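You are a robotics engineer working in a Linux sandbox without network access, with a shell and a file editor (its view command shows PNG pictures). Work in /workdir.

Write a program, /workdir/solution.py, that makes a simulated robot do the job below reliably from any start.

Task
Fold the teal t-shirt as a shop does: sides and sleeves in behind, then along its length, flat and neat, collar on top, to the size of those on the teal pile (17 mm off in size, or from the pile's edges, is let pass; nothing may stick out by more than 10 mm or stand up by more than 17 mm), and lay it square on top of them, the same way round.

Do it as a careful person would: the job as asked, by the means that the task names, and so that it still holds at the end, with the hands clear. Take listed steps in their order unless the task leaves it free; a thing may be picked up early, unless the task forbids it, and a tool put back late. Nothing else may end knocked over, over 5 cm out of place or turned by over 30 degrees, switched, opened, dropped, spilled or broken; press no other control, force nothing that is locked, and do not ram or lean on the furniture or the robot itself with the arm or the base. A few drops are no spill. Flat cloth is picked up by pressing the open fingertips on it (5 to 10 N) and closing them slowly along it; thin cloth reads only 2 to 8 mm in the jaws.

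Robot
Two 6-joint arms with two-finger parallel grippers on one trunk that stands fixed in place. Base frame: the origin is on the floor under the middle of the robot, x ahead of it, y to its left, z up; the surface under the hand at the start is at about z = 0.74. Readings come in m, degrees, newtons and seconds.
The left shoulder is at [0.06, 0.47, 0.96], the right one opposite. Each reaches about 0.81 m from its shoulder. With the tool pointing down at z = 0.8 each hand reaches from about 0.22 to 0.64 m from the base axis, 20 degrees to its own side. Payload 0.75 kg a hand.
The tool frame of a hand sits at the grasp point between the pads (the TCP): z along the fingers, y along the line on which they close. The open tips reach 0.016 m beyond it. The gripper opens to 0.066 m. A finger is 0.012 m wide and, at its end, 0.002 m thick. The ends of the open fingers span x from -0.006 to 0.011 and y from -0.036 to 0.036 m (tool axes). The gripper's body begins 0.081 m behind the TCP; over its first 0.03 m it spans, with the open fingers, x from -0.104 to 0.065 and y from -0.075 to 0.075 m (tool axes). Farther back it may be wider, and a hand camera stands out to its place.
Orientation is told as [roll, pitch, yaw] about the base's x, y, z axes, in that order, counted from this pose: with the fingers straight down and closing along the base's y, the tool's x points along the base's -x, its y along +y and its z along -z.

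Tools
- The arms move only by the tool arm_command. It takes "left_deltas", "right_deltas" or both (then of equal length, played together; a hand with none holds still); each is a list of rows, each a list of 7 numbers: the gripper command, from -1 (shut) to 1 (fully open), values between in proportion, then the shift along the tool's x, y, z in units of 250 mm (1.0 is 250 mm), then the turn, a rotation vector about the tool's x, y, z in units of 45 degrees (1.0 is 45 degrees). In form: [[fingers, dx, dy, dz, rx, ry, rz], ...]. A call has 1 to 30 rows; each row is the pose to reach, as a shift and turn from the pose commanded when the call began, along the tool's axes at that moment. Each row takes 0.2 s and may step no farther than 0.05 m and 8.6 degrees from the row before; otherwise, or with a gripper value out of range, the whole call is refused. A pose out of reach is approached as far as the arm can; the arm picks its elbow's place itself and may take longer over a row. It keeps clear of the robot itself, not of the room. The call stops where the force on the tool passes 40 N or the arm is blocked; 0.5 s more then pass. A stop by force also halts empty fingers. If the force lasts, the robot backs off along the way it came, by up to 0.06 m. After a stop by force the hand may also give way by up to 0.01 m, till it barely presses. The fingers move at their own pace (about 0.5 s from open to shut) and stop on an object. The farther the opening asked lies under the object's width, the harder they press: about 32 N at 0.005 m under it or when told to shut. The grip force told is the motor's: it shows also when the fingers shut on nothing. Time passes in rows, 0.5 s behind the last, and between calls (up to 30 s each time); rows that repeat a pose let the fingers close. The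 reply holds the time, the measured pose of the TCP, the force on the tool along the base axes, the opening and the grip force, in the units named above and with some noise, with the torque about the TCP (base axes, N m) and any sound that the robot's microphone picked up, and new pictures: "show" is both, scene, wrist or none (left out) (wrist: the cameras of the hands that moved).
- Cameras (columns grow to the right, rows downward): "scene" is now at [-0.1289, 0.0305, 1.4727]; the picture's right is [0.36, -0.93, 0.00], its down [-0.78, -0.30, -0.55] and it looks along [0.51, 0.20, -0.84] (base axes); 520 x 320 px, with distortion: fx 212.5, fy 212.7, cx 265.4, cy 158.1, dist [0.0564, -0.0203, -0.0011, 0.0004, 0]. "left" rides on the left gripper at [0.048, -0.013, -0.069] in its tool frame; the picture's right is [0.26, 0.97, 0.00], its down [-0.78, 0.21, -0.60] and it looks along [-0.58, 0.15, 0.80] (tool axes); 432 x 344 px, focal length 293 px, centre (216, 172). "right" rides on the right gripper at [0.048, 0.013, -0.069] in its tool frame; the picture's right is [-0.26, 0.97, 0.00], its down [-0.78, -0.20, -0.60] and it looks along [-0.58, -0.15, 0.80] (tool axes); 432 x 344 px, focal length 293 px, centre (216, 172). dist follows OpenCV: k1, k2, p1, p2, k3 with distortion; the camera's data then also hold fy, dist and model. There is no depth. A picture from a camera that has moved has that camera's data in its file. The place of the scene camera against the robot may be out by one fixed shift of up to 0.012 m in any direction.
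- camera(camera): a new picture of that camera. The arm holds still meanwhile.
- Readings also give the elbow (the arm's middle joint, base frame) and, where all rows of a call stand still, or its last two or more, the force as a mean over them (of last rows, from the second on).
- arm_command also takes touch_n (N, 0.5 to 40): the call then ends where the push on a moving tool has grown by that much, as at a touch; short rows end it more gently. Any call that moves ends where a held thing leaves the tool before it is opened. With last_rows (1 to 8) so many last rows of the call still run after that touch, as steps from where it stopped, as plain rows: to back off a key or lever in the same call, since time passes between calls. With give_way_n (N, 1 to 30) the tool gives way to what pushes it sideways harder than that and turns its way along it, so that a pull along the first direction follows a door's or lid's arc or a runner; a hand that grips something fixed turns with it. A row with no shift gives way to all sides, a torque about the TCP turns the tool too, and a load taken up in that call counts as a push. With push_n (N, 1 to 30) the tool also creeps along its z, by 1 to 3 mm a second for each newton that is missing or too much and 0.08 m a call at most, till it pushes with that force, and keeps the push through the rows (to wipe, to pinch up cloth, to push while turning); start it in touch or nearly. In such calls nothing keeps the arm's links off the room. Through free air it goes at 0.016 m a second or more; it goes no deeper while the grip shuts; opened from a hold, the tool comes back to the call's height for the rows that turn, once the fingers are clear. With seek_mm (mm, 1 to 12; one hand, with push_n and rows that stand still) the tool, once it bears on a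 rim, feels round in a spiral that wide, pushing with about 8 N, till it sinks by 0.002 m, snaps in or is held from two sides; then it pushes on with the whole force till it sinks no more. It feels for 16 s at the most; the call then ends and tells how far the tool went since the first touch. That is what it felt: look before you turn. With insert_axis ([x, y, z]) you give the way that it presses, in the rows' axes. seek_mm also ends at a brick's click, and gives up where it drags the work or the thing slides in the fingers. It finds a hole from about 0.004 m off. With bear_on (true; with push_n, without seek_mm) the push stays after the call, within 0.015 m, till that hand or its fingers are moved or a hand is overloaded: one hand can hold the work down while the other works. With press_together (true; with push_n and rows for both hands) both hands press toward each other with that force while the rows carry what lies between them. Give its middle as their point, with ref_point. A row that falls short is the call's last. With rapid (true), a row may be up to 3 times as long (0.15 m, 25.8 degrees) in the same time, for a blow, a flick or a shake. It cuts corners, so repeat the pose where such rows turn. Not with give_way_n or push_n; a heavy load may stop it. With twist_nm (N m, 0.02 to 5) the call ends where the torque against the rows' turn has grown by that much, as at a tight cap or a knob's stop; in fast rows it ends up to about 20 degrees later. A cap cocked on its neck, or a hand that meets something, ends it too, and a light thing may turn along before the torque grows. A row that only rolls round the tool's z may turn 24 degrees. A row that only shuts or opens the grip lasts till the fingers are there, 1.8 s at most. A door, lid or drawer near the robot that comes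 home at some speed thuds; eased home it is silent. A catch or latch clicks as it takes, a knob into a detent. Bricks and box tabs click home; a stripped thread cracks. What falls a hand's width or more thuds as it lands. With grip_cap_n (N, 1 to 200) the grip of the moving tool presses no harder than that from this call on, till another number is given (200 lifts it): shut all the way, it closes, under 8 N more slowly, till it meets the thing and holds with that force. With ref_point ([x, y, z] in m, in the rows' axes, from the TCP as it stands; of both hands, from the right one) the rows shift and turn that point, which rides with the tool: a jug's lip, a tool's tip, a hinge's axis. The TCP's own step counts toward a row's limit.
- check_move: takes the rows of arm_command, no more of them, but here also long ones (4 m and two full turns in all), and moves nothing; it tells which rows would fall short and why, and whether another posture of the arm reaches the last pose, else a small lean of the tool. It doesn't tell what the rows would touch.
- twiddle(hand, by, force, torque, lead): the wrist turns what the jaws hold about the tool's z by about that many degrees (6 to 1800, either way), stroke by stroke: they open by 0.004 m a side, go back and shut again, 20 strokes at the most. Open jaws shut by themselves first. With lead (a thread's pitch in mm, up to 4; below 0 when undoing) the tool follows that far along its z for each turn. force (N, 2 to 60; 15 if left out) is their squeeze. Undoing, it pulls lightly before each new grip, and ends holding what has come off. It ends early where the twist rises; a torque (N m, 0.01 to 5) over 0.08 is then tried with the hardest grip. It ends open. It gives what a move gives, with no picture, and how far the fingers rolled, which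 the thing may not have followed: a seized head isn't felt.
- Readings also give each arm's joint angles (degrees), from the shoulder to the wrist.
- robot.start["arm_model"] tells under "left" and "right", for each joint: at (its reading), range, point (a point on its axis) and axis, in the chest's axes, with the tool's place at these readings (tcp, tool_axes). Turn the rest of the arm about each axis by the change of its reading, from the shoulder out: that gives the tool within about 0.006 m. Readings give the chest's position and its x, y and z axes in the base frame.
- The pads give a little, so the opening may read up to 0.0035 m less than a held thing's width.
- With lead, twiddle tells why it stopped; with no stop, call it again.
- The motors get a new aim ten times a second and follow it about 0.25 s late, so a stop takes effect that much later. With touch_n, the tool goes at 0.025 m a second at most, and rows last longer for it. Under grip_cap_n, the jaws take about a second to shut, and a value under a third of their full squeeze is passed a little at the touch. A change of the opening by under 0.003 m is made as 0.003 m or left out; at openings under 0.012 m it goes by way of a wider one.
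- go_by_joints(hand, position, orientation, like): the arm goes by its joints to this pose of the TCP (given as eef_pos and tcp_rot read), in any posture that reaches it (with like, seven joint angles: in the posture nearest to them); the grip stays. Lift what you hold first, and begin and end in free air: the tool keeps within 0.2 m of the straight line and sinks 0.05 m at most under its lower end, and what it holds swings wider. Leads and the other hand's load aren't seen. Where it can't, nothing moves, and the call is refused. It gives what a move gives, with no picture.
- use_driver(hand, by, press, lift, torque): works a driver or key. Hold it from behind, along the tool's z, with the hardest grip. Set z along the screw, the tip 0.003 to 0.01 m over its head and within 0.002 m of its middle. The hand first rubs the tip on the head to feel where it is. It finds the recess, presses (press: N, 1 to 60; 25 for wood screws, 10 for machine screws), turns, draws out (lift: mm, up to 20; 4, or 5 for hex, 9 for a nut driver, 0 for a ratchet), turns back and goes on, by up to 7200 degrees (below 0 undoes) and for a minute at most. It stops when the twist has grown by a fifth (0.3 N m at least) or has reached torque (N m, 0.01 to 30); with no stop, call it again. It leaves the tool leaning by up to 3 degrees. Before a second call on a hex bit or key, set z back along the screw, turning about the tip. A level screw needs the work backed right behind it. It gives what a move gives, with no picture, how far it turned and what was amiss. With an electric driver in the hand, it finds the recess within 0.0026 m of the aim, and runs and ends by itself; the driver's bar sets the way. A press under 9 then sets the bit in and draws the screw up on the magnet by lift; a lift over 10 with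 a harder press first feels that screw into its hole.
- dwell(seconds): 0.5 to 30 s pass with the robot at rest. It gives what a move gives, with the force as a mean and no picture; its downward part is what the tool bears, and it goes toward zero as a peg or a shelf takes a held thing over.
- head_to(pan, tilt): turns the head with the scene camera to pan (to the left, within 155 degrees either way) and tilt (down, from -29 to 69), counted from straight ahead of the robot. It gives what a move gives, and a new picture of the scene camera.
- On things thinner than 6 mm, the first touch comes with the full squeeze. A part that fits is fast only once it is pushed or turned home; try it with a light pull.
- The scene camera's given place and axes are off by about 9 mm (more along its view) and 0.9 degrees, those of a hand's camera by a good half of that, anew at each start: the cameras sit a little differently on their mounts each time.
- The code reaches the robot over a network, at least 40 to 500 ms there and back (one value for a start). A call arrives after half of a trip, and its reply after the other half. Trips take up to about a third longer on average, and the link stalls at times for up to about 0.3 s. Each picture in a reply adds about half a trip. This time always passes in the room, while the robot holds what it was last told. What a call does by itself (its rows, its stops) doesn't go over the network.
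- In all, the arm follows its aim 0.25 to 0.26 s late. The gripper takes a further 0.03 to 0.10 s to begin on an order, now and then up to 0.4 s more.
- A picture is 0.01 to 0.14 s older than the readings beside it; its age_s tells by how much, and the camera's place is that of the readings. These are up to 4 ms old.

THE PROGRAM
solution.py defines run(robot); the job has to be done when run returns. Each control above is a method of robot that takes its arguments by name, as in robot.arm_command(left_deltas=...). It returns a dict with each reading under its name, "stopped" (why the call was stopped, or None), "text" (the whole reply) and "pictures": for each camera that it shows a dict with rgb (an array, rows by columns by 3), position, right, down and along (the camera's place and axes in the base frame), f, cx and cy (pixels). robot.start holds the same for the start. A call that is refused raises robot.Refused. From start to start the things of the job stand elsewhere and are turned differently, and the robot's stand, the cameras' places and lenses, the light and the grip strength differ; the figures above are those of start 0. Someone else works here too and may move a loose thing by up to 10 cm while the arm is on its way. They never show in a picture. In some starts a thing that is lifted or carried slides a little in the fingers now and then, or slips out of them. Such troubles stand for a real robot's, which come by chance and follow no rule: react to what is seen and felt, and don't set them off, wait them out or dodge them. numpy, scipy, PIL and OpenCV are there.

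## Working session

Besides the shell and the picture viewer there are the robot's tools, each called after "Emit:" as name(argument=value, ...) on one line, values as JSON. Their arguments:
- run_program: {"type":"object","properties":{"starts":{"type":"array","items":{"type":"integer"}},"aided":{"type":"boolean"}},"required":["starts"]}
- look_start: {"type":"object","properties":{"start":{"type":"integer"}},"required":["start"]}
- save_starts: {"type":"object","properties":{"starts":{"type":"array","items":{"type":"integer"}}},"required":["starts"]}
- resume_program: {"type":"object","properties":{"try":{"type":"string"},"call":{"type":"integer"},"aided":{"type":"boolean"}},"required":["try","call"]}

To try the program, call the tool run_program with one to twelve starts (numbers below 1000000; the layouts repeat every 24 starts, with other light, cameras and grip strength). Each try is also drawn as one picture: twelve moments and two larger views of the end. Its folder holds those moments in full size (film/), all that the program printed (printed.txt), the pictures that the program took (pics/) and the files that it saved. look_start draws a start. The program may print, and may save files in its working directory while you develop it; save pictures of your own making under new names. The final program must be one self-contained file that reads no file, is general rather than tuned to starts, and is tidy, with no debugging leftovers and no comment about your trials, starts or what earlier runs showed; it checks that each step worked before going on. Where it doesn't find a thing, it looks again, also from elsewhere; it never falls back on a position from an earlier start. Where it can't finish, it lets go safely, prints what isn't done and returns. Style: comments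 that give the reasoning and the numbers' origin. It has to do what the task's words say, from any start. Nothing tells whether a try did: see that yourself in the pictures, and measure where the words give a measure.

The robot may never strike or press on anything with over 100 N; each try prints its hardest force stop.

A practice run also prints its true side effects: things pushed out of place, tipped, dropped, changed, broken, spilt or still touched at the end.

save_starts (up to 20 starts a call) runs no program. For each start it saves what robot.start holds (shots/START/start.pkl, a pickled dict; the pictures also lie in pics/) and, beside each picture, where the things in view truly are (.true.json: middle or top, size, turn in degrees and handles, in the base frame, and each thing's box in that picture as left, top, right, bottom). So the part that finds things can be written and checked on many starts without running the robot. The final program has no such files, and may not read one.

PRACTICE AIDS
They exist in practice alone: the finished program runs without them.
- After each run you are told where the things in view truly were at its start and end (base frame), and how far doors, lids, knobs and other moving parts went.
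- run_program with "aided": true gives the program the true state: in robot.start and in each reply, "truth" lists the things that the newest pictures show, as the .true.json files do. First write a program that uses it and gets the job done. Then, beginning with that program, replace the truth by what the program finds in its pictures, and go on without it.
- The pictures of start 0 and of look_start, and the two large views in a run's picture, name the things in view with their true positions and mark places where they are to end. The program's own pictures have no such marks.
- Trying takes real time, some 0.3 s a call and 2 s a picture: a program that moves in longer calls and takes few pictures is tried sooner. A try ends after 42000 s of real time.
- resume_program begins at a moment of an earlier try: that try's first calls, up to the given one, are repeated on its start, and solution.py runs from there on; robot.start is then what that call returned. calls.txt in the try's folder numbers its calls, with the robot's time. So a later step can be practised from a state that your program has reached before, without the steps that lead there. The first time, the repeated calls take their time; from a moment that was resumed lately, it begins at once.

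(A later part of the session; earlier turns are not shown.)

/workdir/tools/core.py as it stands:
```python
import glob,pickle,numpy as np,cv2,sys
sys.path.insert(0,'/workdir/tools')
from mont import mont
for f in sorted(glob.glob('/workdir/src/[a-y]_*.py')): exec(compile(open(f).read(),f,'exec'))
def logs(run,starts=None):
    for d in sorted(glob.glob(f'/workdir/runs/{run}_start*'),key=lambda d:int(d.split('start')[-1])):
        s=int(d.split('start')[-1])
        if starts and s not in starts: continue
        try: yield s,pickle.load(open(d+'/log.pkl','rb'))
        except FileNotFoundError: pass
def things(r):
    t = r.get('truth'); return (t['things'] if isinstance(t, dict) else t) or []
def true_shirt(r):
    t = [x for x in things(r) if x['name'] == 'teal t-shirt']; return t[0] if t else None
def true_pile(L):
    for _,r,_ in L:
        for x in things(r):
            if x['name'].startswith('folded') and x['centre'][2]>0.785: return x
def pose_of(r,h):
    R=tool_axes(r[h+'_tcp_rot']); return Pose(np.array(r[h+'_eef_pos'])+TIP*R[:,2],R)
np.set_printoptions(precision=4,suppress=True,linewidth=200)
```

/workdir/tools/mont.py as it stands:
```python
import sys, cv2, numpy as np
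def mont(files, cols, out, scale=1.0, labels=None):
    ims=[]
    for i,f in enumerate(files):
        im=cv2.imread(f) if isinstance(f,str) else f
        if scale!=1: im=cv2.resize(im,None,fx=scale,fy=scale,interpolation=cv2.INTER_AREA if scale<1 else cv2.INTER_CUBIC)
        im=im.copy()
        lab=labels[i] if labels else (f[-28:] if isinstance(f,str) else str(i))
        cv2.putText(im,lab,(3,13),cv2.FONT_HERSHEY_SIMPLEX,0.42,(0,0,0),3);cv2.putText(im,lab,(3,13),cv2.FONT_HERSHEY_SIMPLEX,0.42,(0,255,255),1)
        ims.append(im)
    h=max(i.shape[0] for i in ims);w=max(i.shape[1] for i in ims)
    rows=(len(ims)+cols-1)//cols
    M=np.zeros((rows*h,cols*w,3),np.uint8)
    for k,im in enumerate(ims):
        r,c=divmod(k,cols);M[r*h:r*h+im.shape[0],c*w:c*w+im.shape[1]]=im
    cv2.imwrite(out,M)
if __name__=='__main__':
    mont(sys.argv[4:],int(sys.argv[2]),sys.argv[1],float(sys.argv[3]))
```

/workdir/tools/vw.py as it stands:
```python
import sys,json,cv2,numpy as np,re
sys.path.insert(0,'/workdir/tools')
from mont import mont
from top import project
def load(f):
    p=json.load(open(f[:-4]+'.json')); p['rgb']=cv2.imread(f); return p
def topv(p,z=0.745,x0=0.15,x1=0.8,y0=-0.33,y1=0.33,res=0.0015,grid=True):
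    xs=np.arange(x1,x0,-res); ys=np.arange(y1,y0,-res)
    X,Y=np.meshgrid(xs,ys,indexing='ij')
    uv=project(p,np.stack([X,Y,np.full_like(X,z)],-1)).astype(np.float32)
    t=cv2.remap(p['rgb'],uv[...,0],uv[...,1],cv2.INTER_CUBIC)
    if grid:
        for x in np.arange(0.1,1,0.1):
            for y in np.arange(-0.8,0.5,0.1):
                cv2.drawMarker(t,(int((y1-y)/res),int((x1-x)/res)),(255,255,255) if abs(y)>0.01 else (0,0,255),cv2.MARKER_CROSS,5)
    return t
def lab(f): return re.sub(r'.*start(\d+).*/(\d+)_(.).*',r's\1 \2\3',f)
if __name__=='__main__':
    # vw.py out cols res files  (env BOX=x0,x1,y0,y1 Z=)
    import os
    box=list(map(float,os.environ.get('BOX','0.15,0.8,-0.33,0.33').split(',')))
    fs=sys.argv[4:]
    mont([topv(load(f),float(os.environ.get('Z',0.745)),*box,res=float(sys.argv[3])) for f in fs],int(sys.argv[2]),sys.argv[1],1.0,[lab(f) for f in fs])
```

View /tmp/a.png

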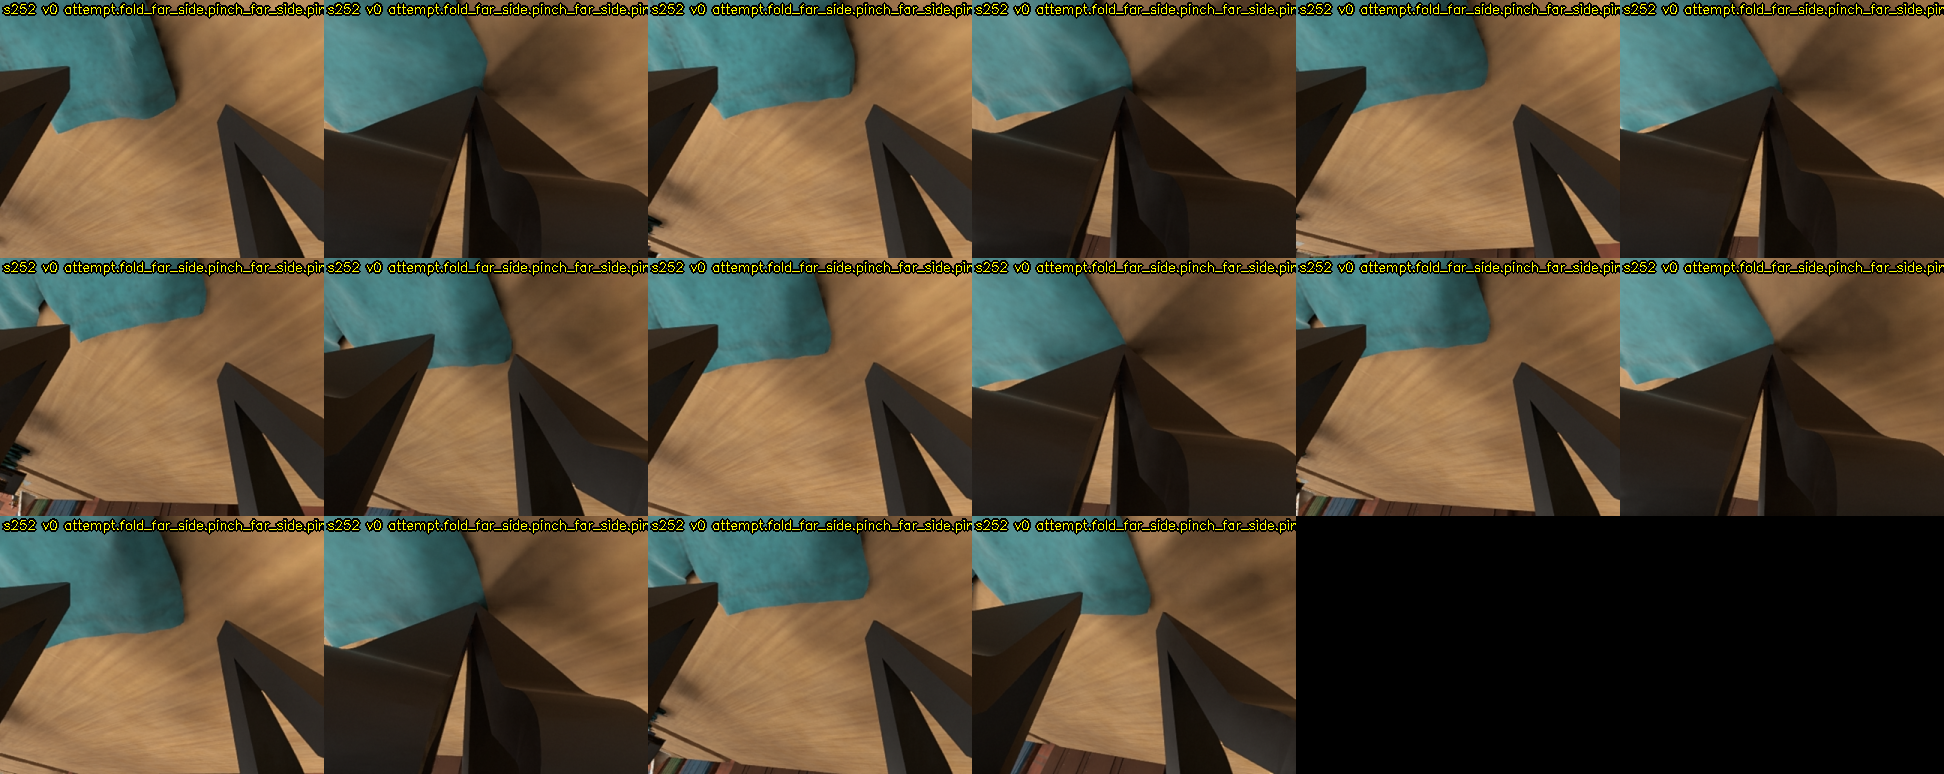

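```bash
cd /workdir && python3 - <<'EOF'
import pickle,numpy as np
exec(open('tools/core.py').read())
for run,s in (('088',252),('087',231),('088',242)):
  L=pickle.load(open(f'runs/{run}_start{s}/log.pkl','rb'))
  print(run,s)
  for i,(t,r,c) in enumerate(L):
    if 'fold_far_side' in t and 'pinch' in t and c and 'left' in c:
        p=pose_of(r,'left'); T=true_shirt(r); oc=np.array(T['own_corners']); tc=oc[2+np.argmax(oc[2:,0])]
        print(i,t.split('.')[-1],r['time_s'],'tip',p.tip,'aim',c['left'][0],'rot',r['left_tcp_rot'],'F',r['left_contact_force'],'gap',r['left_finger_gap'],'cuff',tc,'j',r['left_joint angles'][1:6:2],r['stopped'] or '', [l for l in r['text'].split('\n') if 'reach' in l or 'push' in l])
EOF
```

```text
088 252
30 pinch both 100.1 tip [0.6052 0.234  0.7727] aim [0.6083 0.2192 0.782 ] rot [-4.3, -8.6, -67.9] F [-3.9, 1.2, -0.1] gap 0.0659 cuff [0.62  0.229 0.745] j [61.0, 42.1, 74.5]  []
31 pinch both 101.9 tip [0.6205 0.2212 0.7653] aim [0.6219 0.2114 0.7723] rot [-3.7, -17.1, -68.2] F [0.0, -0.3, 0.3] gap 0.0339 cuff [0.62  0.229 0.745] j [61.1, 44.7, 66.7]  []
32 pinch both 103.0 tip [0.6173 0.2282 0.7478] aim [0.6205 0.2156 0.7573] rot [-3.9, -14.9, -68.4] F [-3.9, 1.8, 0.5] gap 0.0339 cuff [0.62  0.229 0.743] j [62.9, 44.2, 67.0]  []
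33 pinch! both 111.0 tip [0.6236 0.2253 0.7395] aim [0.6203 0.2162 0.7571] rot [-3.5, -15.5, -68.2] F [-3.2, 1.6, 7.6] gap 0.0 cuff [0.63 0.23 0.74] j [65.1, 41.5, 66.7]  []
34 pinch left 112.7 tip [0.6149 0.2271 0.7512] aim [0.6236 0.2253 0.7795] rot [-5.5, -13.7, -67.6] F [0.2, 0.3, -1.3] gap 0.013 cuff [0.631 0.233 0.742] j [64.1, 40.8, 70.7]  []
35 pinch left 114.2 tip [0.6132 0.2202 0.7724] aim [0.6167 0.2212 0.782 ] rot [-7.7, -11.2, -68.2] F [-4.5, 2.2, 0.2] gap 0.0659 cuff [0.631 0.233 0.742] j [68.4, 27.9, 82.3]  []
36 pinch left 115.9 tip [0.6233 0.2264 0.7482] aim [0.6322 0.228  0.7726] rot [-8.8, -18.2, -66.8] F [5.5, -1.9, 0.2] gap 0.0339 cuff [0.631 0.233 0.742] j [67.6, 35.6, 73.0]  []
37 pinch left 116.9 tip [0.6264 0.224  0.7508] aim [0.6368 0.2288 0.773 ] rot [-9.0, -20.2, -66.8] F [3.4, -1.0, -1.0] gap 0.0339 cuff [0.631 0.233 0.742] j [67.6, 35.6, 72.2]  []
38 pinch! left 119.9 tip [0.6327 0.22   0.7387] aim [0.6366 0.2293 0.7728] rot [-8.1, -21.0, -66.8] F [-3.5, 1.1, 0.9] gap 0.0 cuff [0.631 0.233 0.74 ] j [70.1, 32.9, 71.1]  []
39 pinch left 121.4 tip [0.6299 0.2189 0.7645] aim [0.6327 0.22   0.7787] rot [-8.7, -20.7, -66.6] F [4.7, -1.5, -0.6] gap 0.013 cuff [0.636 0.234 0.742] j [67.4, 33.4, 73.9]  []
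40 pinch left 122.6 tip [0.6225 0.2213 0.767 ] aim [0.6262 0.2232 0.782 ] rot [-0.9, -15.4, -69.7] F [4.9, -2.0, -1.5] gap 0.0658 cuff [0.636 0.234 0.742] j [60.5, 45.2, 65.7]  []
41 pinch left 124.3 tip [0.6245 0.2259 0.7631] aim [0.6299 0.2299 0.7775] rot [-0.8, -17.2, -69.5] F [4.5, -1.6, -1.7] gap 0.0338 cuff [0.636 0.234 0.742] j [59.7, 47.8, 62.9]  []
42 pinch left 125.4 tip [0.6289 0.2251 0.7587] aim [0.6314 0.232  0.764 ] rot [-0.3, -19.8, -69.9] F [3.0, -0.4, -0.3] gap 0.0338 cuff [0.636 0.234 0.742] j [59.7, 49.4, 60.0]  []
43 pinch! left 128.4 tip [0.6352 0.2236 0.7404] aim [0.6312 0.2325 0.7638] rot [0.2, -20.4, -69.6] F [-2.7, -0.2, 3.0] gap 0.0 cuff [0.639 0.233 0.74 ] j [62.7, 47.2, 58.3]  []
44 pinch left 129.9 tip [0.6302 0.2245 0.7609] aim [0.6352 0.2236 0.7804] rot [-1.0, -19.2, -69.5] F [2.7, -1.1, -0.8] gap 0.013 cuff [0.635 0.233 0.741] j [60.8, 46.6, 62.4]  []
45 pinch left 131.3 tip [0.6254 0.217  0.789 ] aim [0.6247 0.2248 0.782 ] rot [-8.5, -16.5, -68.3] F [-1.7, 0.3, 1.1] gap 0.0659 cuff [0.635 0.233 0.741] j [69.9, 22.7, 83.8]  []
46 pinch left 133.0 tip [0.6243 0.2243 0.7709] aim [0.6264 0.2351 0.7577] rot [-8.7, -15.5, -67.6] F [-0.2, 0.6, 1.4] gap 0.0339 cuff [0.635 0.233 0.741] j [70.1, 25.5, 81.6]  ['left hand out of reach, approached as far as the arm can: row 1 (row 1: joint 2 at its end (1 is at the shoulder); short by 0.009 m and 1.0 degrees)']
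47 pinch left 134.0 tip [0.6236 0.2248 0.7644] aim [0.6269 0.2283 0.751 ] rot [-8.8, -15.4, -67.6] F [-1.1, -0.5, 0.6] gap 0.0339 cuff [0.635 0.233 0.741] j [70.2, 26.6, 80.6]  ['left hand out of reach, approached as far as the arm can: row 1 (row 1: joint 2 at its end (1 is at the shoulder); short by 0.015 m and 1.0 degrees)']
48 pinch! left 135.0 tip [0.622  0.2276 0.7599] aim [0.6267 0.2289 0.7508] rot [-9.3, -15.2, -67.5] F [-4.1, 0.3, 0.3] gap 0.0339 cuff [0.635 0.233 0.741] j [70.2, 27.5, 80.4]  ['left hand out of reach, approached as far as the arm can: row 1 (row 1: joint 2 at its end (1 is at the shoulder); short by 0.011 m and 1.0 degrees)']
49 pinch left 136.6 tip [0.6211 0.2273 0.7886] aim [0.622  0.2276 0.7999] rot [-10.0, -15.0, -67.5] F [-3.2, 0.7, 0.2] gap 0.013 cuff [0.635 0.233 0.741] j [69.6, 23.1, 85.7]  []
51 pinch both 145.6 tip [0.6202 0.2317 0.7762] aim [0.6199 0.2248 0.782 ] rot [-3.9, -11.5, -65.9] F [-4.4, 2.1, -0.1] gap 0.0659 cuff [0.635 0.233 0.741] j [62.9, 38.0, 74.4]  []
52 pinch both 147.5 tip [0.6332 0.2251 0.7584] aim [0.6322 0.2238 0.7693] rot [-3.9, -19.6, -66.1] F [2.5, 0.0, -1.4] gap 0.0339 cuff [0.635 0.233 0.741] j [63.2, 42.5, 65.4]  []
53 pinch both 148.5 tip [0.6326 0.2313 0.7549] aim [0.6318 0.2285 0.7608] rot [-3.7, -17.7, -66.4] F [-4.5, 0.4, 0.3] gap 0.0339 cuff [0.635 0.233 0.741] j [64.0, 41.0, 67.0]  []
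54 pinch! both 157.7 tip [0.6394 0.2262 0.739 ] aim [0.6315 0.2291 0.7606] rot [-3.4, -18.4, -65.9] F [-4.0, 1.8, 7.9] gap 0.0 cuff [0.642 0.231 0.74 ] j [67.6, 37.0, 66.5]  []
55 pinch left 159.4 tip [0.6319 0.227  0.7506] aim [0.6394 0.2262 0.779 ] rot [-5.0, -16.7, -65.7] F [2.4, -0.6, -1.6] gap 0.013 cuff [0.637 0.232 0.741] j [66.7, 36.2, 70.4]  []
56 pinch left 160.4 tip [0.6255 0.2218 0.7701] aim [0.6304 0.2262 0.782 ] rot [-7.4, -16.7, -66.0] F [-3.5, 0.8, 0.6] gap 0.0658 cuff [0.637 0.232 0.741] j [66.3, 33.6, 75.3]  []
57 pinch left 161.8 tip [0.6316 0.2292 0.7634] aim [0.6358 0.2335 0.7747] rot [-7.7, -18.8, -65.1] F [2.3, -0.5, -1.1] gap 0.0338 cuff [0.637 0.232 0.741] j [66.4, 35.1, 72.9]  []
58 pinch left 162.8 tip [0.6333 0.2288 0.7567] aim [0.6351 0.2334 0.7612] rot [-7.1, -19.4, -65.1] F [1.6, 0.3, 0.6] gap 0.0338 cuff [0.637 0.232 0.741] j [66.4, 36.5, 70.8]  []
59 pinch! left 166.4 tip [0.6369 0.2252 0.7383] aim [0.6349 0.2339 0.761 ] rot [-6.9, -19.6, -65.4] F [-5.0, 2.5, 6.3] gap 0.0 cuff [0.637 0.227 0.74 ] j [70.0, 32.8, 70.6]  []
60 pinch left 167.9 tip [0.6297 0.2253 0.7529] aim [0.6369 0.2252 0.7783] rot [-8.3, -18.3, -65.0] F [5.0, -1.4, -0.6] gap 0.013 cuff [0.635 0.23  0.741] j [68.4, 33.1, 73.5]  []
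61 pinch left 169.5 tip [0.6202 0.2237 0.7565] aim [0.6288 0.2255 0.782 ] rot [-1.7, -14.7, -67.5] F [3.2, -1.1, -1.4] gap 0.0658 cuff [0.635 0.23  0.741] j [61.0, 46.0, 64.8]  []
62 pinch left 171.2 tip [0.6248 0.22   0.7605] aim [0.6342 0.2243 0.7869] rot [-1.7, -18.5, -67.4] F [3.8, -1.6, -0.8] gap 0.0338 cuff [0.635 0.23  0.741] j [60.1, 48.0, 61.9]  []
63 pinch left 172.2 tip [0.6269 0.2208 0.7579] aim [0.635  0.2264 0.7748] rot [-1.1, -19.0, -67.6] F [2.5, -0.5, -1.0] gap 0.0338 cuff [0.635 0.23  0.741] j [60.0, 48.7, 60.5]  []
64 pinch! left 175.2 tip [0.6339 0.2183 0.7405] aim [0.6348 0.2269 0.7745] rot [-0.7, -19.7, -67.3] F [-3.3, 1.3, 3.7] gap 0.0 cuff [0.637 0.228 0.74 ] j [63.3, 45.8, 59.5]  []
65 pinch left 176.7 tip [0.6299 0.2188 0.7603] aim [0.6339 0.2183 0.7805] rot [-1.7, -18.7, -67.0] F [3.6, -1.2, -1.4] gap 0.013 cuff [0.64  0.232 0.741] j [61.4, 45.4, 62.9]  []
66 pinch left 177.9 tip [0.6202 0.2135 0.778 ] aim [0.6248 0.2189 0.782 ] rot [-10.0, -15.4, -65.4] F [-4.8, 1.5, 2.4] gap 0.0659 cuff [0.64  0.232 0.741] j [69.9, 24.7, 82.7]  []
67 pinch left 179.6 tip [0.6366 0.2257 0.7714] aim [0.636  0.2298 0.7676] rot [-9.8, -19.9, -64.1] F [-0.4, 0.7, 1.6] gap 0.0339 cuff [0.64  0.232 0.741] j [70.1, 26.5, 78.3]  []
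68 pinch left 180.7 tip [0.6365 0.2257 0.7713] aim [0.6314 0.2284 0.7476] rot [-9.8, -19.9, -64.1] F [-1.4, -0.2, 0.6] gap 0.0339 cuff [0.64  0.232 0.741] j [70.1, 26.5, 78.3]  ['left hand out of reach, approached as far as the arm can: row 1 (row 1: joint 2 at its end (1 is at the shoulder); short by 0.02 m and 2.0 degrees)']
69 pinch! left 181.8 tip [0.6317 0.2274 0.7574] aim [0.6312 0.2289 0.7474] rot [-10.5, -19.1, -63.6] F [-1.1, 0.2, 1.1] gap 0.0339 cuff [0.64  0.232 0.741] j [70.3, 28.8, 77.0]  ['left hand out of reach, approached as far as the arm can: row 1 (row 1: joint 2 at its end (1 is at the shoulder); short by 0.016 m and 2.0 degrees)']
70 pinch left 183.3 tip [0.6273 0.2291 0.7797] aim [0.6317 0.2274 0.7974] rot [-11.7, -17.8, -64.0] F [-1.2, -0.4, -1.1] gap 0.013 cuff [0.64  0.232 0.741] j [69.9, 25.2, 82.6]  []
087 231
35 pinch both 124.5 tip [0.6058 0.2374 0.7704] aim [0.6079 0.222  0.782 ] rot [-4.5, -6.3, -68.1] F [-4.4, 1.6, 0.0] gap 0.0654 cuff [0.617 0.232 0.744] j [63.3, 37.7, 78.3]  []
36 pinch both 126.1 tip [0.6125 0.2255 0.7496] aim [0.6186 0.2124 0.7744] rot [-4.8, -13.4, -68.2] F [5.0, -1.4, -1.1] gap 0.0336 cuff [0.617 0.233 0.742] j [63.4, 42.5, 69.5]  []
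37 pinch both 127.5 tip [0.6175 0.2284 0.7486] aim [0.6221 0.2147 0.7733] rot [-5.1, -15.8, -67.6] F [5.4, -1.5, -1.0] gap 0.0336 cuff [0.618 0.233 0.741] j [63.2, 43.6, 67.7]  []
38 pinch! both 131.6 tip [0.6241 0.2246 0.7404] aim [0.6218 0.2152 0.7731] rot [-4.1, -16.8, -67.6] F [-10.6, 5.0, 7.7] gap 0.0 cuff [0.619 0.233 0.741] j [64.8, 42.2, 66.0]  []
39 pinch left 133.7 tip [0.6173 0.2242 0.754 ] aim [0.6241 0.2246 0.7804] rot [-5.5, -15.5, -67.5] F [-0.1, 0.1, -0.6] gap 0.0129 cuff [0.615 0.23  0.742] j [63.6, 41.8, 69.4]  []
40 pinch left 135.4 tip [0.6125 0.2204 0.7755] aim [0.6142 0.223  0.782 ] rot [-7.4, -11.6, -68.6] F [-4.1, 1.9, 0.2] gap 0.0657 cuff [0.616 0.23  0.742] j [67.0, 30.2, 81.2]  []
41 pinch left 137.2 tip [0.6151 0.2205 0.7673] aim [0.6153 0.2243 0.7699] rot [-6.9, -11.7, -68.5] F [-0.6, 0.0, 0.7] gap 0.0339 cuff [0.616 0.23  0.742] j [67.9, 29.9, 80.1]  []
42 pinch left 138.4 tip [0.6119 0.2243 0.7473] aim [0.614  0.225  0.7533] rot [-7.1, -9.9, -68.8] F [-4.1, 1.3, 0.8] gap 0.0339 cuff [0.616 0.23  0.741] j [70.1, 29.1, 79.9]  []
43 pinch! left 140.0 tip [0.6129 0.222  0.7424] aim [0.6138 0.2256 0.7532] rot [-6.5, -10.2, -68.8] F [1.1, -0.8, -0.1] gap 0.0339 cuff [0.617 0.23  0.741] j [70.2, 29.8, 78.5]  ['left hand out of reach, approached as far as the arm can: row 3 (row 3: joint 2 at its end (1 is at the shoulder); short by 0.0 m and 0.0 degrees)']
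44 pinch left 142.0 tip [0.6046 0.2239 0.7608] aim [0.6129 0.222  0.7824] rot [-8.6, -8.6, -68.5] F [0.4, 0.6, -1.1] gap 0.0126 cuff [0.615 0.232 0.744] j [69.2, 28.3, 83.5]  []
45 pinch left 143.7 tip [0.6047 0.2171 0.7648] aim [0.6106 0.219  0.782 ] rot [-1.3, -8.7, -70.1] F [4.7, -2.4, -1.1] gap 0.066 cuff [0.615 0.232 0.744] j [61.0, 43.6, 70.7]  []
46 pinch left 145.5 tip [0.6091 0.2136 0.7619] aim [0.616  0.2171 0.7795] rot [-1.4, -12.6, -70.0] F [4.4, -3.1, -0.4] gap 0.0339 cuff [0.615 0.232 0.744] j [60.2, 46.3, 66.6]  []
47 pinch left 146.7 tip [0.612  0.2126 0.7611] aim [0.6169 0.2185 0.7668] rot [-0.6, -13.3, -70.3] F [3.0, -1.9, 0.2] gap 0.0339 cuff [0.615 0.232 0.744] j [60.2, 46.6, 65.4]  []
48 pinch! left 150.7 tip [0.6189 0.2094 0.7431] aim [0.6167 0.219  0.7667] rot [-0.1, -13.9, -70.3] F [-4.6, 2.1, 7.7] gap 0.0024 cuff [0.615 0.227 0.742] j [63.5, 43.6, 64.3]  []
088 242
30 pinch both 87.5 tip [0.6192 0.2202 0.7717] aim [0.6253 0.2054 0.782 ] rot [-4.3, -18.5, -68.5] F [-4.0, 1.7, 0.9] gap 0.0659 cuff [0.622 0.209 0.742] j [60.1, 45.9, 66.5]  []
31 pinch both 88.8 tip [0.6272 0.2    0.7662] aim [0.6304 0.1908 0.7733] rot [-3.9, -26.8, -68.7] F [-0.5, -1.4, 1.2] gap 0.034 cuff [0.622 0.209 0.742] j [60.1, 49.3, 59.1]  []
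32 pinch both 89.8 tip [0.6233 0.2052 0.7499] aim [0.628  0.1956 0.7574] rot [-4.1, -25.2, -69.1] F [-0.7, 0.6, 0.2] gap 0.034 cuff [0.622 0.209 0.741] j [61.3, 49.6, 58.9]  []
33 pinch! both 93.4 tip [0.6278 0.2019 0.7465] aim [0.6278 0.1961 0.7572] rot [-3.9, -25.6, -68.9] F [-3.9, 1.9, 7.2] gap 0.0022 cuff [0.625 0.205 0.741] j [62.8, 47.3, 59.1]  []
```

```bash
cd /workdir && for s in 256 254; do awk '/half_folded -> True/{f=1} f' runs/088_start$s/log.txt | grep -v look_down | head -60 | cut -c1-250; done; BOX=0.18,0.72,-0.2,0.42 python3 tools/pics.py /tmp/a.png 6 1.0 088 'top:smooth.*stand_back,top:fold_far_side' 254,256,248
```

```text
  > half_folded -> True
  > folded -> F(0.463,-0.548,-31.5)
[30] attempt.fold_far_side.pinch_far_side.pinch both t=84.6 real=1350  
     left tip [0.6043, 0.2395, 0.7725] [-4.4, -6.4, -67.8] err [-3, 13, -9] F [-4.2, 1.3, -0.2] gap 0.0655  
     right tip [0.5217, -0.0752, 0.7742] [-3.0, 15.3, -89.9] err [-7, 0, -8] F [-3.6, -1.7, 0.7] gap 0.0659  
     shirt [[0.538, -0.097, 0.742], [0.354, -0.093, 0.754], [0.418, 0.228, 0.752], [0.604, 0.225, 0.741]] [0.369, 0.325, 0.742] 0.771
  > corner_close_up left [0.6127, 0.229] -> [0.6152 0.2185]
  > corner_close_up right [0.5356, -0.0896] -> [ 0.5342 -0.1   ]
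[31] attempt.fold_far_side.pinch_far_side.pinch both t=86.0 real=1365  
     left tip [0.6113, 0.2206, 0.7602] [-3.9, -12.4, -67.6] err [0, 13, -12] F [1.4, -0.3, -0.5] gap 0.0336  
     right tip [0.5242, -0.0826, 0.7635] [-2.8, 13.8, -89.7] err [-9, 6, -8] F [-2.9, -1.4, 1.3] gap 0.0399  
     shirt [[0.538, -0.097, 0.742], [0.354, -0.093, 0.754], [0.418, 0.228, 0.752], [0.604, 0.225, 0.741]] [0.369, 0.325, 0.742] 0.771
[32] attempt.fold_far_side.pinch_far_side.pinch both t=86.7 real=1375  
     left tip [0.608, 0.22, 0.7529] [-4.0, -10.9, -68.1] err [-2, 14, -9] F [-3.4, 1.2, 1.3] gap 0.0336  
     right tip [0.5301, -0.0869, 0.7547] [-2.1, 14.0, -89.7] err [-6, 6, -3] F [0.1, -0.2, 0.1] gap 0.0399  
     shirt [[0.538, -0.097, 0.742], [0.354, -0.093, 0.754], [0.418, 0.228, 0.752], [0.604, 0.225, 0.741]] [0.369, 0.325, 0.742] 0.771
[33] attempt.fold_far_side.pinch_far_side.pinch! both t=94.5 real=1610  
     left tip [0.6118, 0.2137, 0.7435] [-3.2, -11.4, -67.9] err [2, 7, -18] F [2.4, -1.1, 8.8] gap 0.0023  
     right tip [0.5322, -0.0821, 0.7429] [-2.0, 14.6, -89.8] err [-3, 11, -15] F [-1.1, -0.5, 7.3] gap 0.0029  
     shirt [[0.534, -0.087, 0.742], [0.374, -0.093, 0.754], [0.424, 0.223, 0.752], [0.609, 0.22, 0.745]] [0.378, 0.319, 0.742] 0.771
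[34] attempt.fold_far_side.carry both t=97.2 real=1697  
     left tip [0.3697, 0.2165, 0.8126] [6.6, 1.5, -92.8] err [-2, 4, -7] F [1.4, -1.4, -0.9] gap 0.0023  
     right tip [0.3854, -0.078, 0.7808] [6.6, -1.8, -83.8] err [-3, -5, -17] F [1.8, 1.7, -0.4] gap 0.0029  
     shirt [[0.387, -0.081, 0.782], [0.373, -0.093, 0.754], [0.421, 0.224, 0.754], [0.37, 0.222, 0.815]] [0.377, 0.319, 0.742] 0.825
[35] attempt.fold_far_side.carry both t=98.3 real=1735  
     left tip [0.3295, 0.2113, 0.7711] [11.6, 1.2, -93.9] err [1, 2, 2] F [0.0, -0.5, 1.3] gap 0.0023  
     right tip [0.3814, -0.0728, 0.7609] [15.0, -2.9, -80.4] err [0, -4, -10] F [1.1, 0.6, 0.1] gap 0.0029  
     shirt [[0.382, -0.075, 0.763], [0.372, -0.09, 0.747], [0.42, 0.226, 0.753], [0.33, 0.216, 0.774]] [0.377, 0.32, 0.742] 0.784
[36] attempt.fold_far_side.carry both t=99.2 real=1770  
     left tip [0.3152, 0.2135, 0.7617] [11.8, 1.4, -93.8] err [2, 2, 2] F [0.3, 0.2, 0.7] gap 0.0023  
     right tip [0.3662, -0.0739, 0.7507] [14.9, -3.2, -80.3] err [0, -5, -13] F [1.5, 1.5, -0.5] gap 0.0029  
     shirt [[0.366, -0.076, 0.753], [0.354, -0.091, 0.749], [0.419, 0.225, 0.756], [0.315, 0.218, 0.765]] [0.377, 0.32, 0.742] 0.777
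[37] attempt.fold_far_side.let_go.stand_back both t=103.7 real=1824  
     left tip [0.2988, 0.4513, 1.1141] [-0.4, -23.9, -20.7] err [-1, 1, -6] F [0.0, 0.0, -1.0] gap 0.0657  
     right tip [0.2976, -0.4497, 1.1112] [0.4, -24.1, 19.4] err [-2, 0, -9] F [0.9, -0.1, -1.7] gap 0.0659  
     shirt [[0.351, -0.077, 0.764], [0.332, -0.096, 0.749], [0.421, 0.223, 0.753], [0.3, 0.226, 0.764]] [0.377, 0.32, 0.742] 0.772
     right tip [0.3691, 0.1058, 1.0328] [12.0, 32.2, -68.0] err [-1, -25, -9] F [-0.2, 0.7, 1.4] gap 0.0659 !!slack -0.019 
     shirt [[0.351, -0.077, 0.764], [0.332, -0.096, 0.749], [0.421, 0.223, 0.753], [0.3, 0.226, 0.764]] [0.377, 0.32, 0.742] 0.772
     right tip [0.3697, 0.1325, 1.0272] [16.3, 40.1, -68.7] err [0, 2, -15] F [2.2, 3.0, 0.8] gap 0.0659  
     shirt [[0.351, -0.077, 0.764], [0.332, -0.096, 0.749], [0.421, 0.223, 0.753], [0.3, 0.226, 0.764]] [0.377, 0.32, 0.742] 0.772
[40] attempt.g.stand_back both t=111.4 real=1831  
     left tip [0.2989, 0.451, 1.1163] [-0.5, -24.2, -20.6] err [-1, 1, -4] F [-0.3, -0.5, -0.9] gap 0.0657  
     right tip [0.2974, -0.4497, 1.1166] [1.3, -25.0, 19.1] err [-3, 0, -3] F [1.3, -1.3, 1.1] gap 0.0659  
     shirt [[0.351, -0.077, 0.764], [0.332, -0.096, 0.749], [0.421, 0.223, 0.753], [0.3, 0.226, 0.764]] [0.377, 0.32, 0.742] 0.772
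  > folded -> F(0.463,-0.547,-31.6)
  > rectangle -> F(0.373,0.114,-95.4) 0.4488 0.1658
[41] attempt.fold_length.pinch both t=115.1 real=1835  
     left tip [0.2844, -0.072, 0.7745] [9.0, -27.5, -45.0] err [-2, 10, -8] F [-1.3, 2.9, -0.3] gap 0.0657  
     right tip [0.4093, -0.0911, 0.7827] [7.2, 10.4, 31.0] err [-6, 1, 1] F [-2.8, -2.4, 0.2] gap 0.0659  
     shirt [[0.351, -0.077, 0.764], [0.332, -0.096, 0.749], [0.421, 0.223, 0.753], [0.3, 0.226, 0.764]] [0.377, 0.32, 0.742] 0.772
  > corner_close_up left [0.2755, -0.0905] -> [ 0.2722 -0.0897]
  > corner_close_up right [0.424, -0.1032] -> [ 0.4189 -0.1116]
[42] attempt.fold_length.pinch both t=116.5 real=1836  
     left tip [0.2799, -0.0787, 0.7632] [8.9, -27.7, -44.8] err [-1, 9, -8] F [-0.8, 1.5, 1.3] gap 0.0399  
     right tip [0.4114, -0.0942, 0.7667] [7.5, 9.6, 31.1] err [-5, 8, 3] F [0.5, 1.1, 0.9] gap 0.0399  
     shirt [[0.351, -0.077, 0.764], [0.332, -0.096, 0.749], [0.421, 0.223, 0.753], [0.3, 0.226, 0.764]] [0.377, 0.32, 0.742] 0.772
[43] attempt.fold_length.pinch both t=117.2 real=1847  ["left hand out of reach, approached as far as the arm can: row 1 (row 1: the arm would meet the robot's body; short by 0.003 m and 0.0 degrees)"]
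     left tip [0.2806, -0.0799, 0.7576] [8.7, -28.1, -44.6] err [0, 7, 0] F [0.1, 0.4, 1.2] gap 0.0399  
     right tip [0.411, -0.0994, 0.7524] [7.5, 9.6, 31.1] err [-5, 8, 4] F [0.1, 1.5, 1.1] gap 0.0399  
     shirt [[0.351, -0.077, 0.764], [0.332, -0.096, 0.749], [0.421, 0.223, 0.753], [0.3, 0.226, 0.764]] [0.377, 0.32, 0.742] 0.772
  > half_folded -> True
  > folded -> F(0.477,-0.501,-29.9)
[30] attempt.fold_far_side.pinch_far_side.pinch both t=93.0 real=1534  
     left tip [0.609, 0.2359, 0.7694] [-4.6, -10.3, -67.4] err [-8, 11, -13] F [-4.6, 1.7, -0.2] gap 0.066  
     right tip [0.5215, -0.0929, 0.7752] [-2.8, 9.3, -89.4] err [-5, -1, -7] F [-2.7, -2.0, 0.0] gap 0.066  
     shirt [[0.529, -0.111, 0.742], [0.358, -0.085, 0.761], [0.41, 0.206, 0.745], [0.603, 0.219, 0.741]] [0.377, 0.313, 0.742] 0.772
  > corner_close_up left [0.6227, 0.227] -> [0.6165 0.2165]
  > corner_close_up right [0.5336, -0.1056] -> [ 0.5282 -0.1129]
[31] attempt.fold_far_side.pinch_far_side.pinch both t=94.4 real=1543  
     left tip [0.6144, 0.2162, 0.7676] [-4.1, -14.9, -67.4] err [-3, 9, -8] F [0.2, -0.5, 0.7] gap 0.034  
     right tip [0.5234, -0.0985, 0.7625] [-2.6, 7.7, -89.4] err [-2, 1, -8] F [-1.0, -0.1, -0.1] gap 0.0399  
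     shirt [[0.529, -0.111, 0.742], [0.358, -0.085, 0.761], [0.41, 0.206, 0.745], [0.603, 0.219, 0.741]] [0.377, 0.313, 0.742] 0.772
[32] attempt.fold_far_side.pinch_far_side.pinch both t=95.2 real=1558  
     left tip [0.6097, 0.2182, 0.7515] [-3.7, -13.2, -68.1] err [-4, 10, -7] F [1.0, 0.1, 0.8] gap 0.034  
     right tip [0.5191, -0.1012, 0.7495] [-3.0, 5.8, -89.4] err [-4, -1, -8] F [-4.1, -3.0, 1.2] gap 0.0399  
     shirt [[0.529, -0.111, 0.742], [0.358, -0.085, 0.761], [0.41, 0.206, 0.745], [0.603, 0.219, 0.741]] [0.377, 0.313, 0.742] 0.772
[33] attempt.fold_far_side.pinch_far_side.pinch! both t=99.0 real=1673  
     left tip [0.6099, 0.2153, 0.7457] [-3.9, -13.2, -67.9] err [-3, 7, -12] F [-2.3, 1.5, 7.0] gap 0.002  
     right tip [0.5222, -0.0943, 0.743] [-1.9, 6.4, -89.4] err [-1, 5, -15] F [0.3, 0.0, 5.9] gap 0.0026  
     shirt [[0.523, -0.103, 0.742], [0.375, -0.086, 0.76], [0.411, 0.205, 0.745], [0.606, 0.219, 0.74]] [0.379, 0.312, 0.742] 0.771
[34] attempt.fold_far_side.carry both t=101.8 real=1763  
     left tip [0.3641, 0.2129, 0.8058] [7.2, 1.3, -91.9] err [-1, 2, -14] F [1.7, -1.1, -1.0] gap 0.002  
     right tip [0.3965, -0.0931, 0.785] [6.2, -1.8, -82.7] err [-5, -4, -13] F [3.0, 2.8, -1.1] gap 0.0026  
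     shirt [[0.399, -0.101, 0.786], [0.372, -0.086, 0.76], [0.411, 0.204, 0.745], [0.366, 0.206, 0.808]] [0.379, 0.311, 0.742] 0.816
[35] attempt.fold_far_side.carry both t=103.0 real=1802  
     left tip [0.3222, 0.2086, 0.7724] [12.1, 1.0, -92.6] err [1, 1, -2] F [-0.2, -0.1, 1.3] gap 0.002  
     right tip [0.3955, -0.088, 0.7636] [15.0, -2.8, -79.2] err [0, -3, -3] F [1.6, 0.9, 0.7] gap 0.0026  
     shirt [[0.398, -0.095, 0.765], [0.372, -0.086, 0.76], [0.41, 0.204, 0.745], [0.319, 0.197, 0.774]] [0.379, 0.311, 0.742] 0.784
[36] attempt.fold_far_side.carry both t=104.1 real=1841  
     left tip [0.2971, 0.2082, 0.7616] [12.4, 1.2, -92.5] err [3, 0, -3] F [0.6, -1.1, 1.4] gap 0.002  
     right tip [0.3637, -0.0915, 0.7479] [14.5, -3.5, -79.2] err [-2, -7, -10] F [1.9, 2.2, -0.1] gap 0.0026  
     shirt [[0.366, -0.098, 0.75], [0.343, -0.084, 0.757], [0.409, 0.203, 0.745], [0.292, 0.195, 0.763]] [0.379, 0.311, 0.742] 0.779
[37] attempt.fold_far_side.let_go.stand_back both t=105.5 real=1884  ["left hand out of reach, approached as far as the arm can: row 3 (row 3: the arm would meet the robot's body; short by 0.005 m and 0.0 degrees)"]
     left tip [0.2818, 0.2176, 0.7613] [12.8, 1.4, -90.9] err [-18, -232, -359] F [10.2, -3.8, -2.9] gap 0.0248  
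     right tip [0.3454, -0.0921, 0.7521] [14.6, -3.2, -78.9] err [45, 358, -368] F [1.0, 1.8, -1.6] gap 0.0248  
     shirt [[0.347, -0.1, 0.765], [0.318, -0.08, 0.757], [0.409, 0.201, 0.745], [0.294, 0.196, 0.76]] [0.38, 0.31, 0.742] 0.779
[38] attempt.fold_far_side.let_go.stand_back.free left t=106.7 real=1918  
     left tip [0.262, 0.2192, 0.8662] [11.5, 2.5, -92.6] err [-13, 2, -4] F [-0.1, 0.3, -1.9] gap 0.066  
     shirt [[0.346, -0.099, 0.766], [0.318, -0.08, 0.757], [0.409, 0.201, 0.745], [0.296, 0.195, 0.76]] [0.38, 0.31, 0.742] 0.779
[39] attempt.fold_far_side.let_go.stand_back.free go_by_joints t=108.7 real=1970  
     shirt [[0.346, -0.099, 0.766], [0.318, -0.08, 0.757], [0.409, 0.201, 0.745], [0.296, 0.195, 0.76]] [0.38, 0.31, 0.742] 0.779
[40] attempt.fold_far_side.let_go.stand_back.free right t=109.9 real=1995  
     right tip [0.3356, -0.0962, 0.8589] [14.4, -4.0, -79.5] err [-2, -4, -2] F [-0.4, -0.8, -1.2] gap 0.0657  
     shirt [[0.328, -0.097, 0.762], [0.306, -0.088, 0.762], [0.409, 0.198, 0.745], [0.295, 0.196, 0.76]] [0.385, 0.308, 0.742] 0.779
[41] attempt.fold_far_side.let_go.stand_back.free go_by_joints t=112.9 real=1997  
     shirt [[0.328, -0.097, 0.762], [0.306, -0.088, 0.762], [0.409, 0.198, 0.745], [0.295, 0.196, 0.76]] [0.385, 0.308, 0.742] 0.779
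[42] attempt.fold_far_side.let_go.stand_back both t=113.7 real=1999  
     left tip [0.2994, 0.4489, 1.1118] [-0.5, -23.6, -20.2] err [-1, -1, -8] F [0.4, -0.3, -1.2] gap 0.066  
     right tip [0.3006, -0.4491, 1.1168] [0.3, -24.3, 20.0] err [1, 1, -3] F [2.1, 0.4, 1.2] gap 0.0657  
     shirt [[0.328, -0.097, 0.762], [0.306, -0.088, 0.762], [0.409, 0.198, 0.745], [0.295, 0.196, 0.76]] [0.385, 0.308, 0.742] 0.779
     right tip [0.3691, 0.1031, 1.0319] [11.0, 31.9, -68.6] err [-1, -28, -10] F [-1.1, -2.2, -0.4] gap 0.0657 !!slack -0.019 
     shirt [[0.328, -0.097, 0.762], [0.306, -0.088, 0.762], [0.409, 0.198, 0.745], [0.295, 0.196, 0.76]] [0.385, 0.308, 0.742] 0.779
     right tip [0.3708, 0.1329, 1.0292] [17.4, 40.2, -68.2] err [1, 2, -13] F [3.2, 4.7, 0.7] gap 0.0657  
     shirt [[0.328, -0.097, 0.762], [0.306, -0.088, 0.762], [0.409, 0.198, 0.745], [0.295, 0.196, 0.76]] [0.385, 0.308, 0.742] 0.779
[45] attempt.g.stand_back both t=121.5 real=2006  
     left tip [0.2995, 0.449, 1.1133] [-0.5, -23.8, -20.2] err [0, -1, -7] F [0.2, -0.4, -0.9] gap 0.066  
     right tip [0.2954, -0.4452, 1.1137] [1.7, -25.4, 19.2] err [-5, 5, -6] F [1.7, 0.4, 1.8] gap 0.0657  
     shirt [[0.328, -0.097, 0.762], [0.306, -0.088, 0.762], [0.409, 0.198, 0.745], [0.295, 0.196, 0.76]] [0.385, 0.308, 0.742] 0.779
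  > folded -> F(0.477,-0.501,-30.0)
  > rectangle -> F(0.361,0.111,-95.1) 0.4467 0.1711
```

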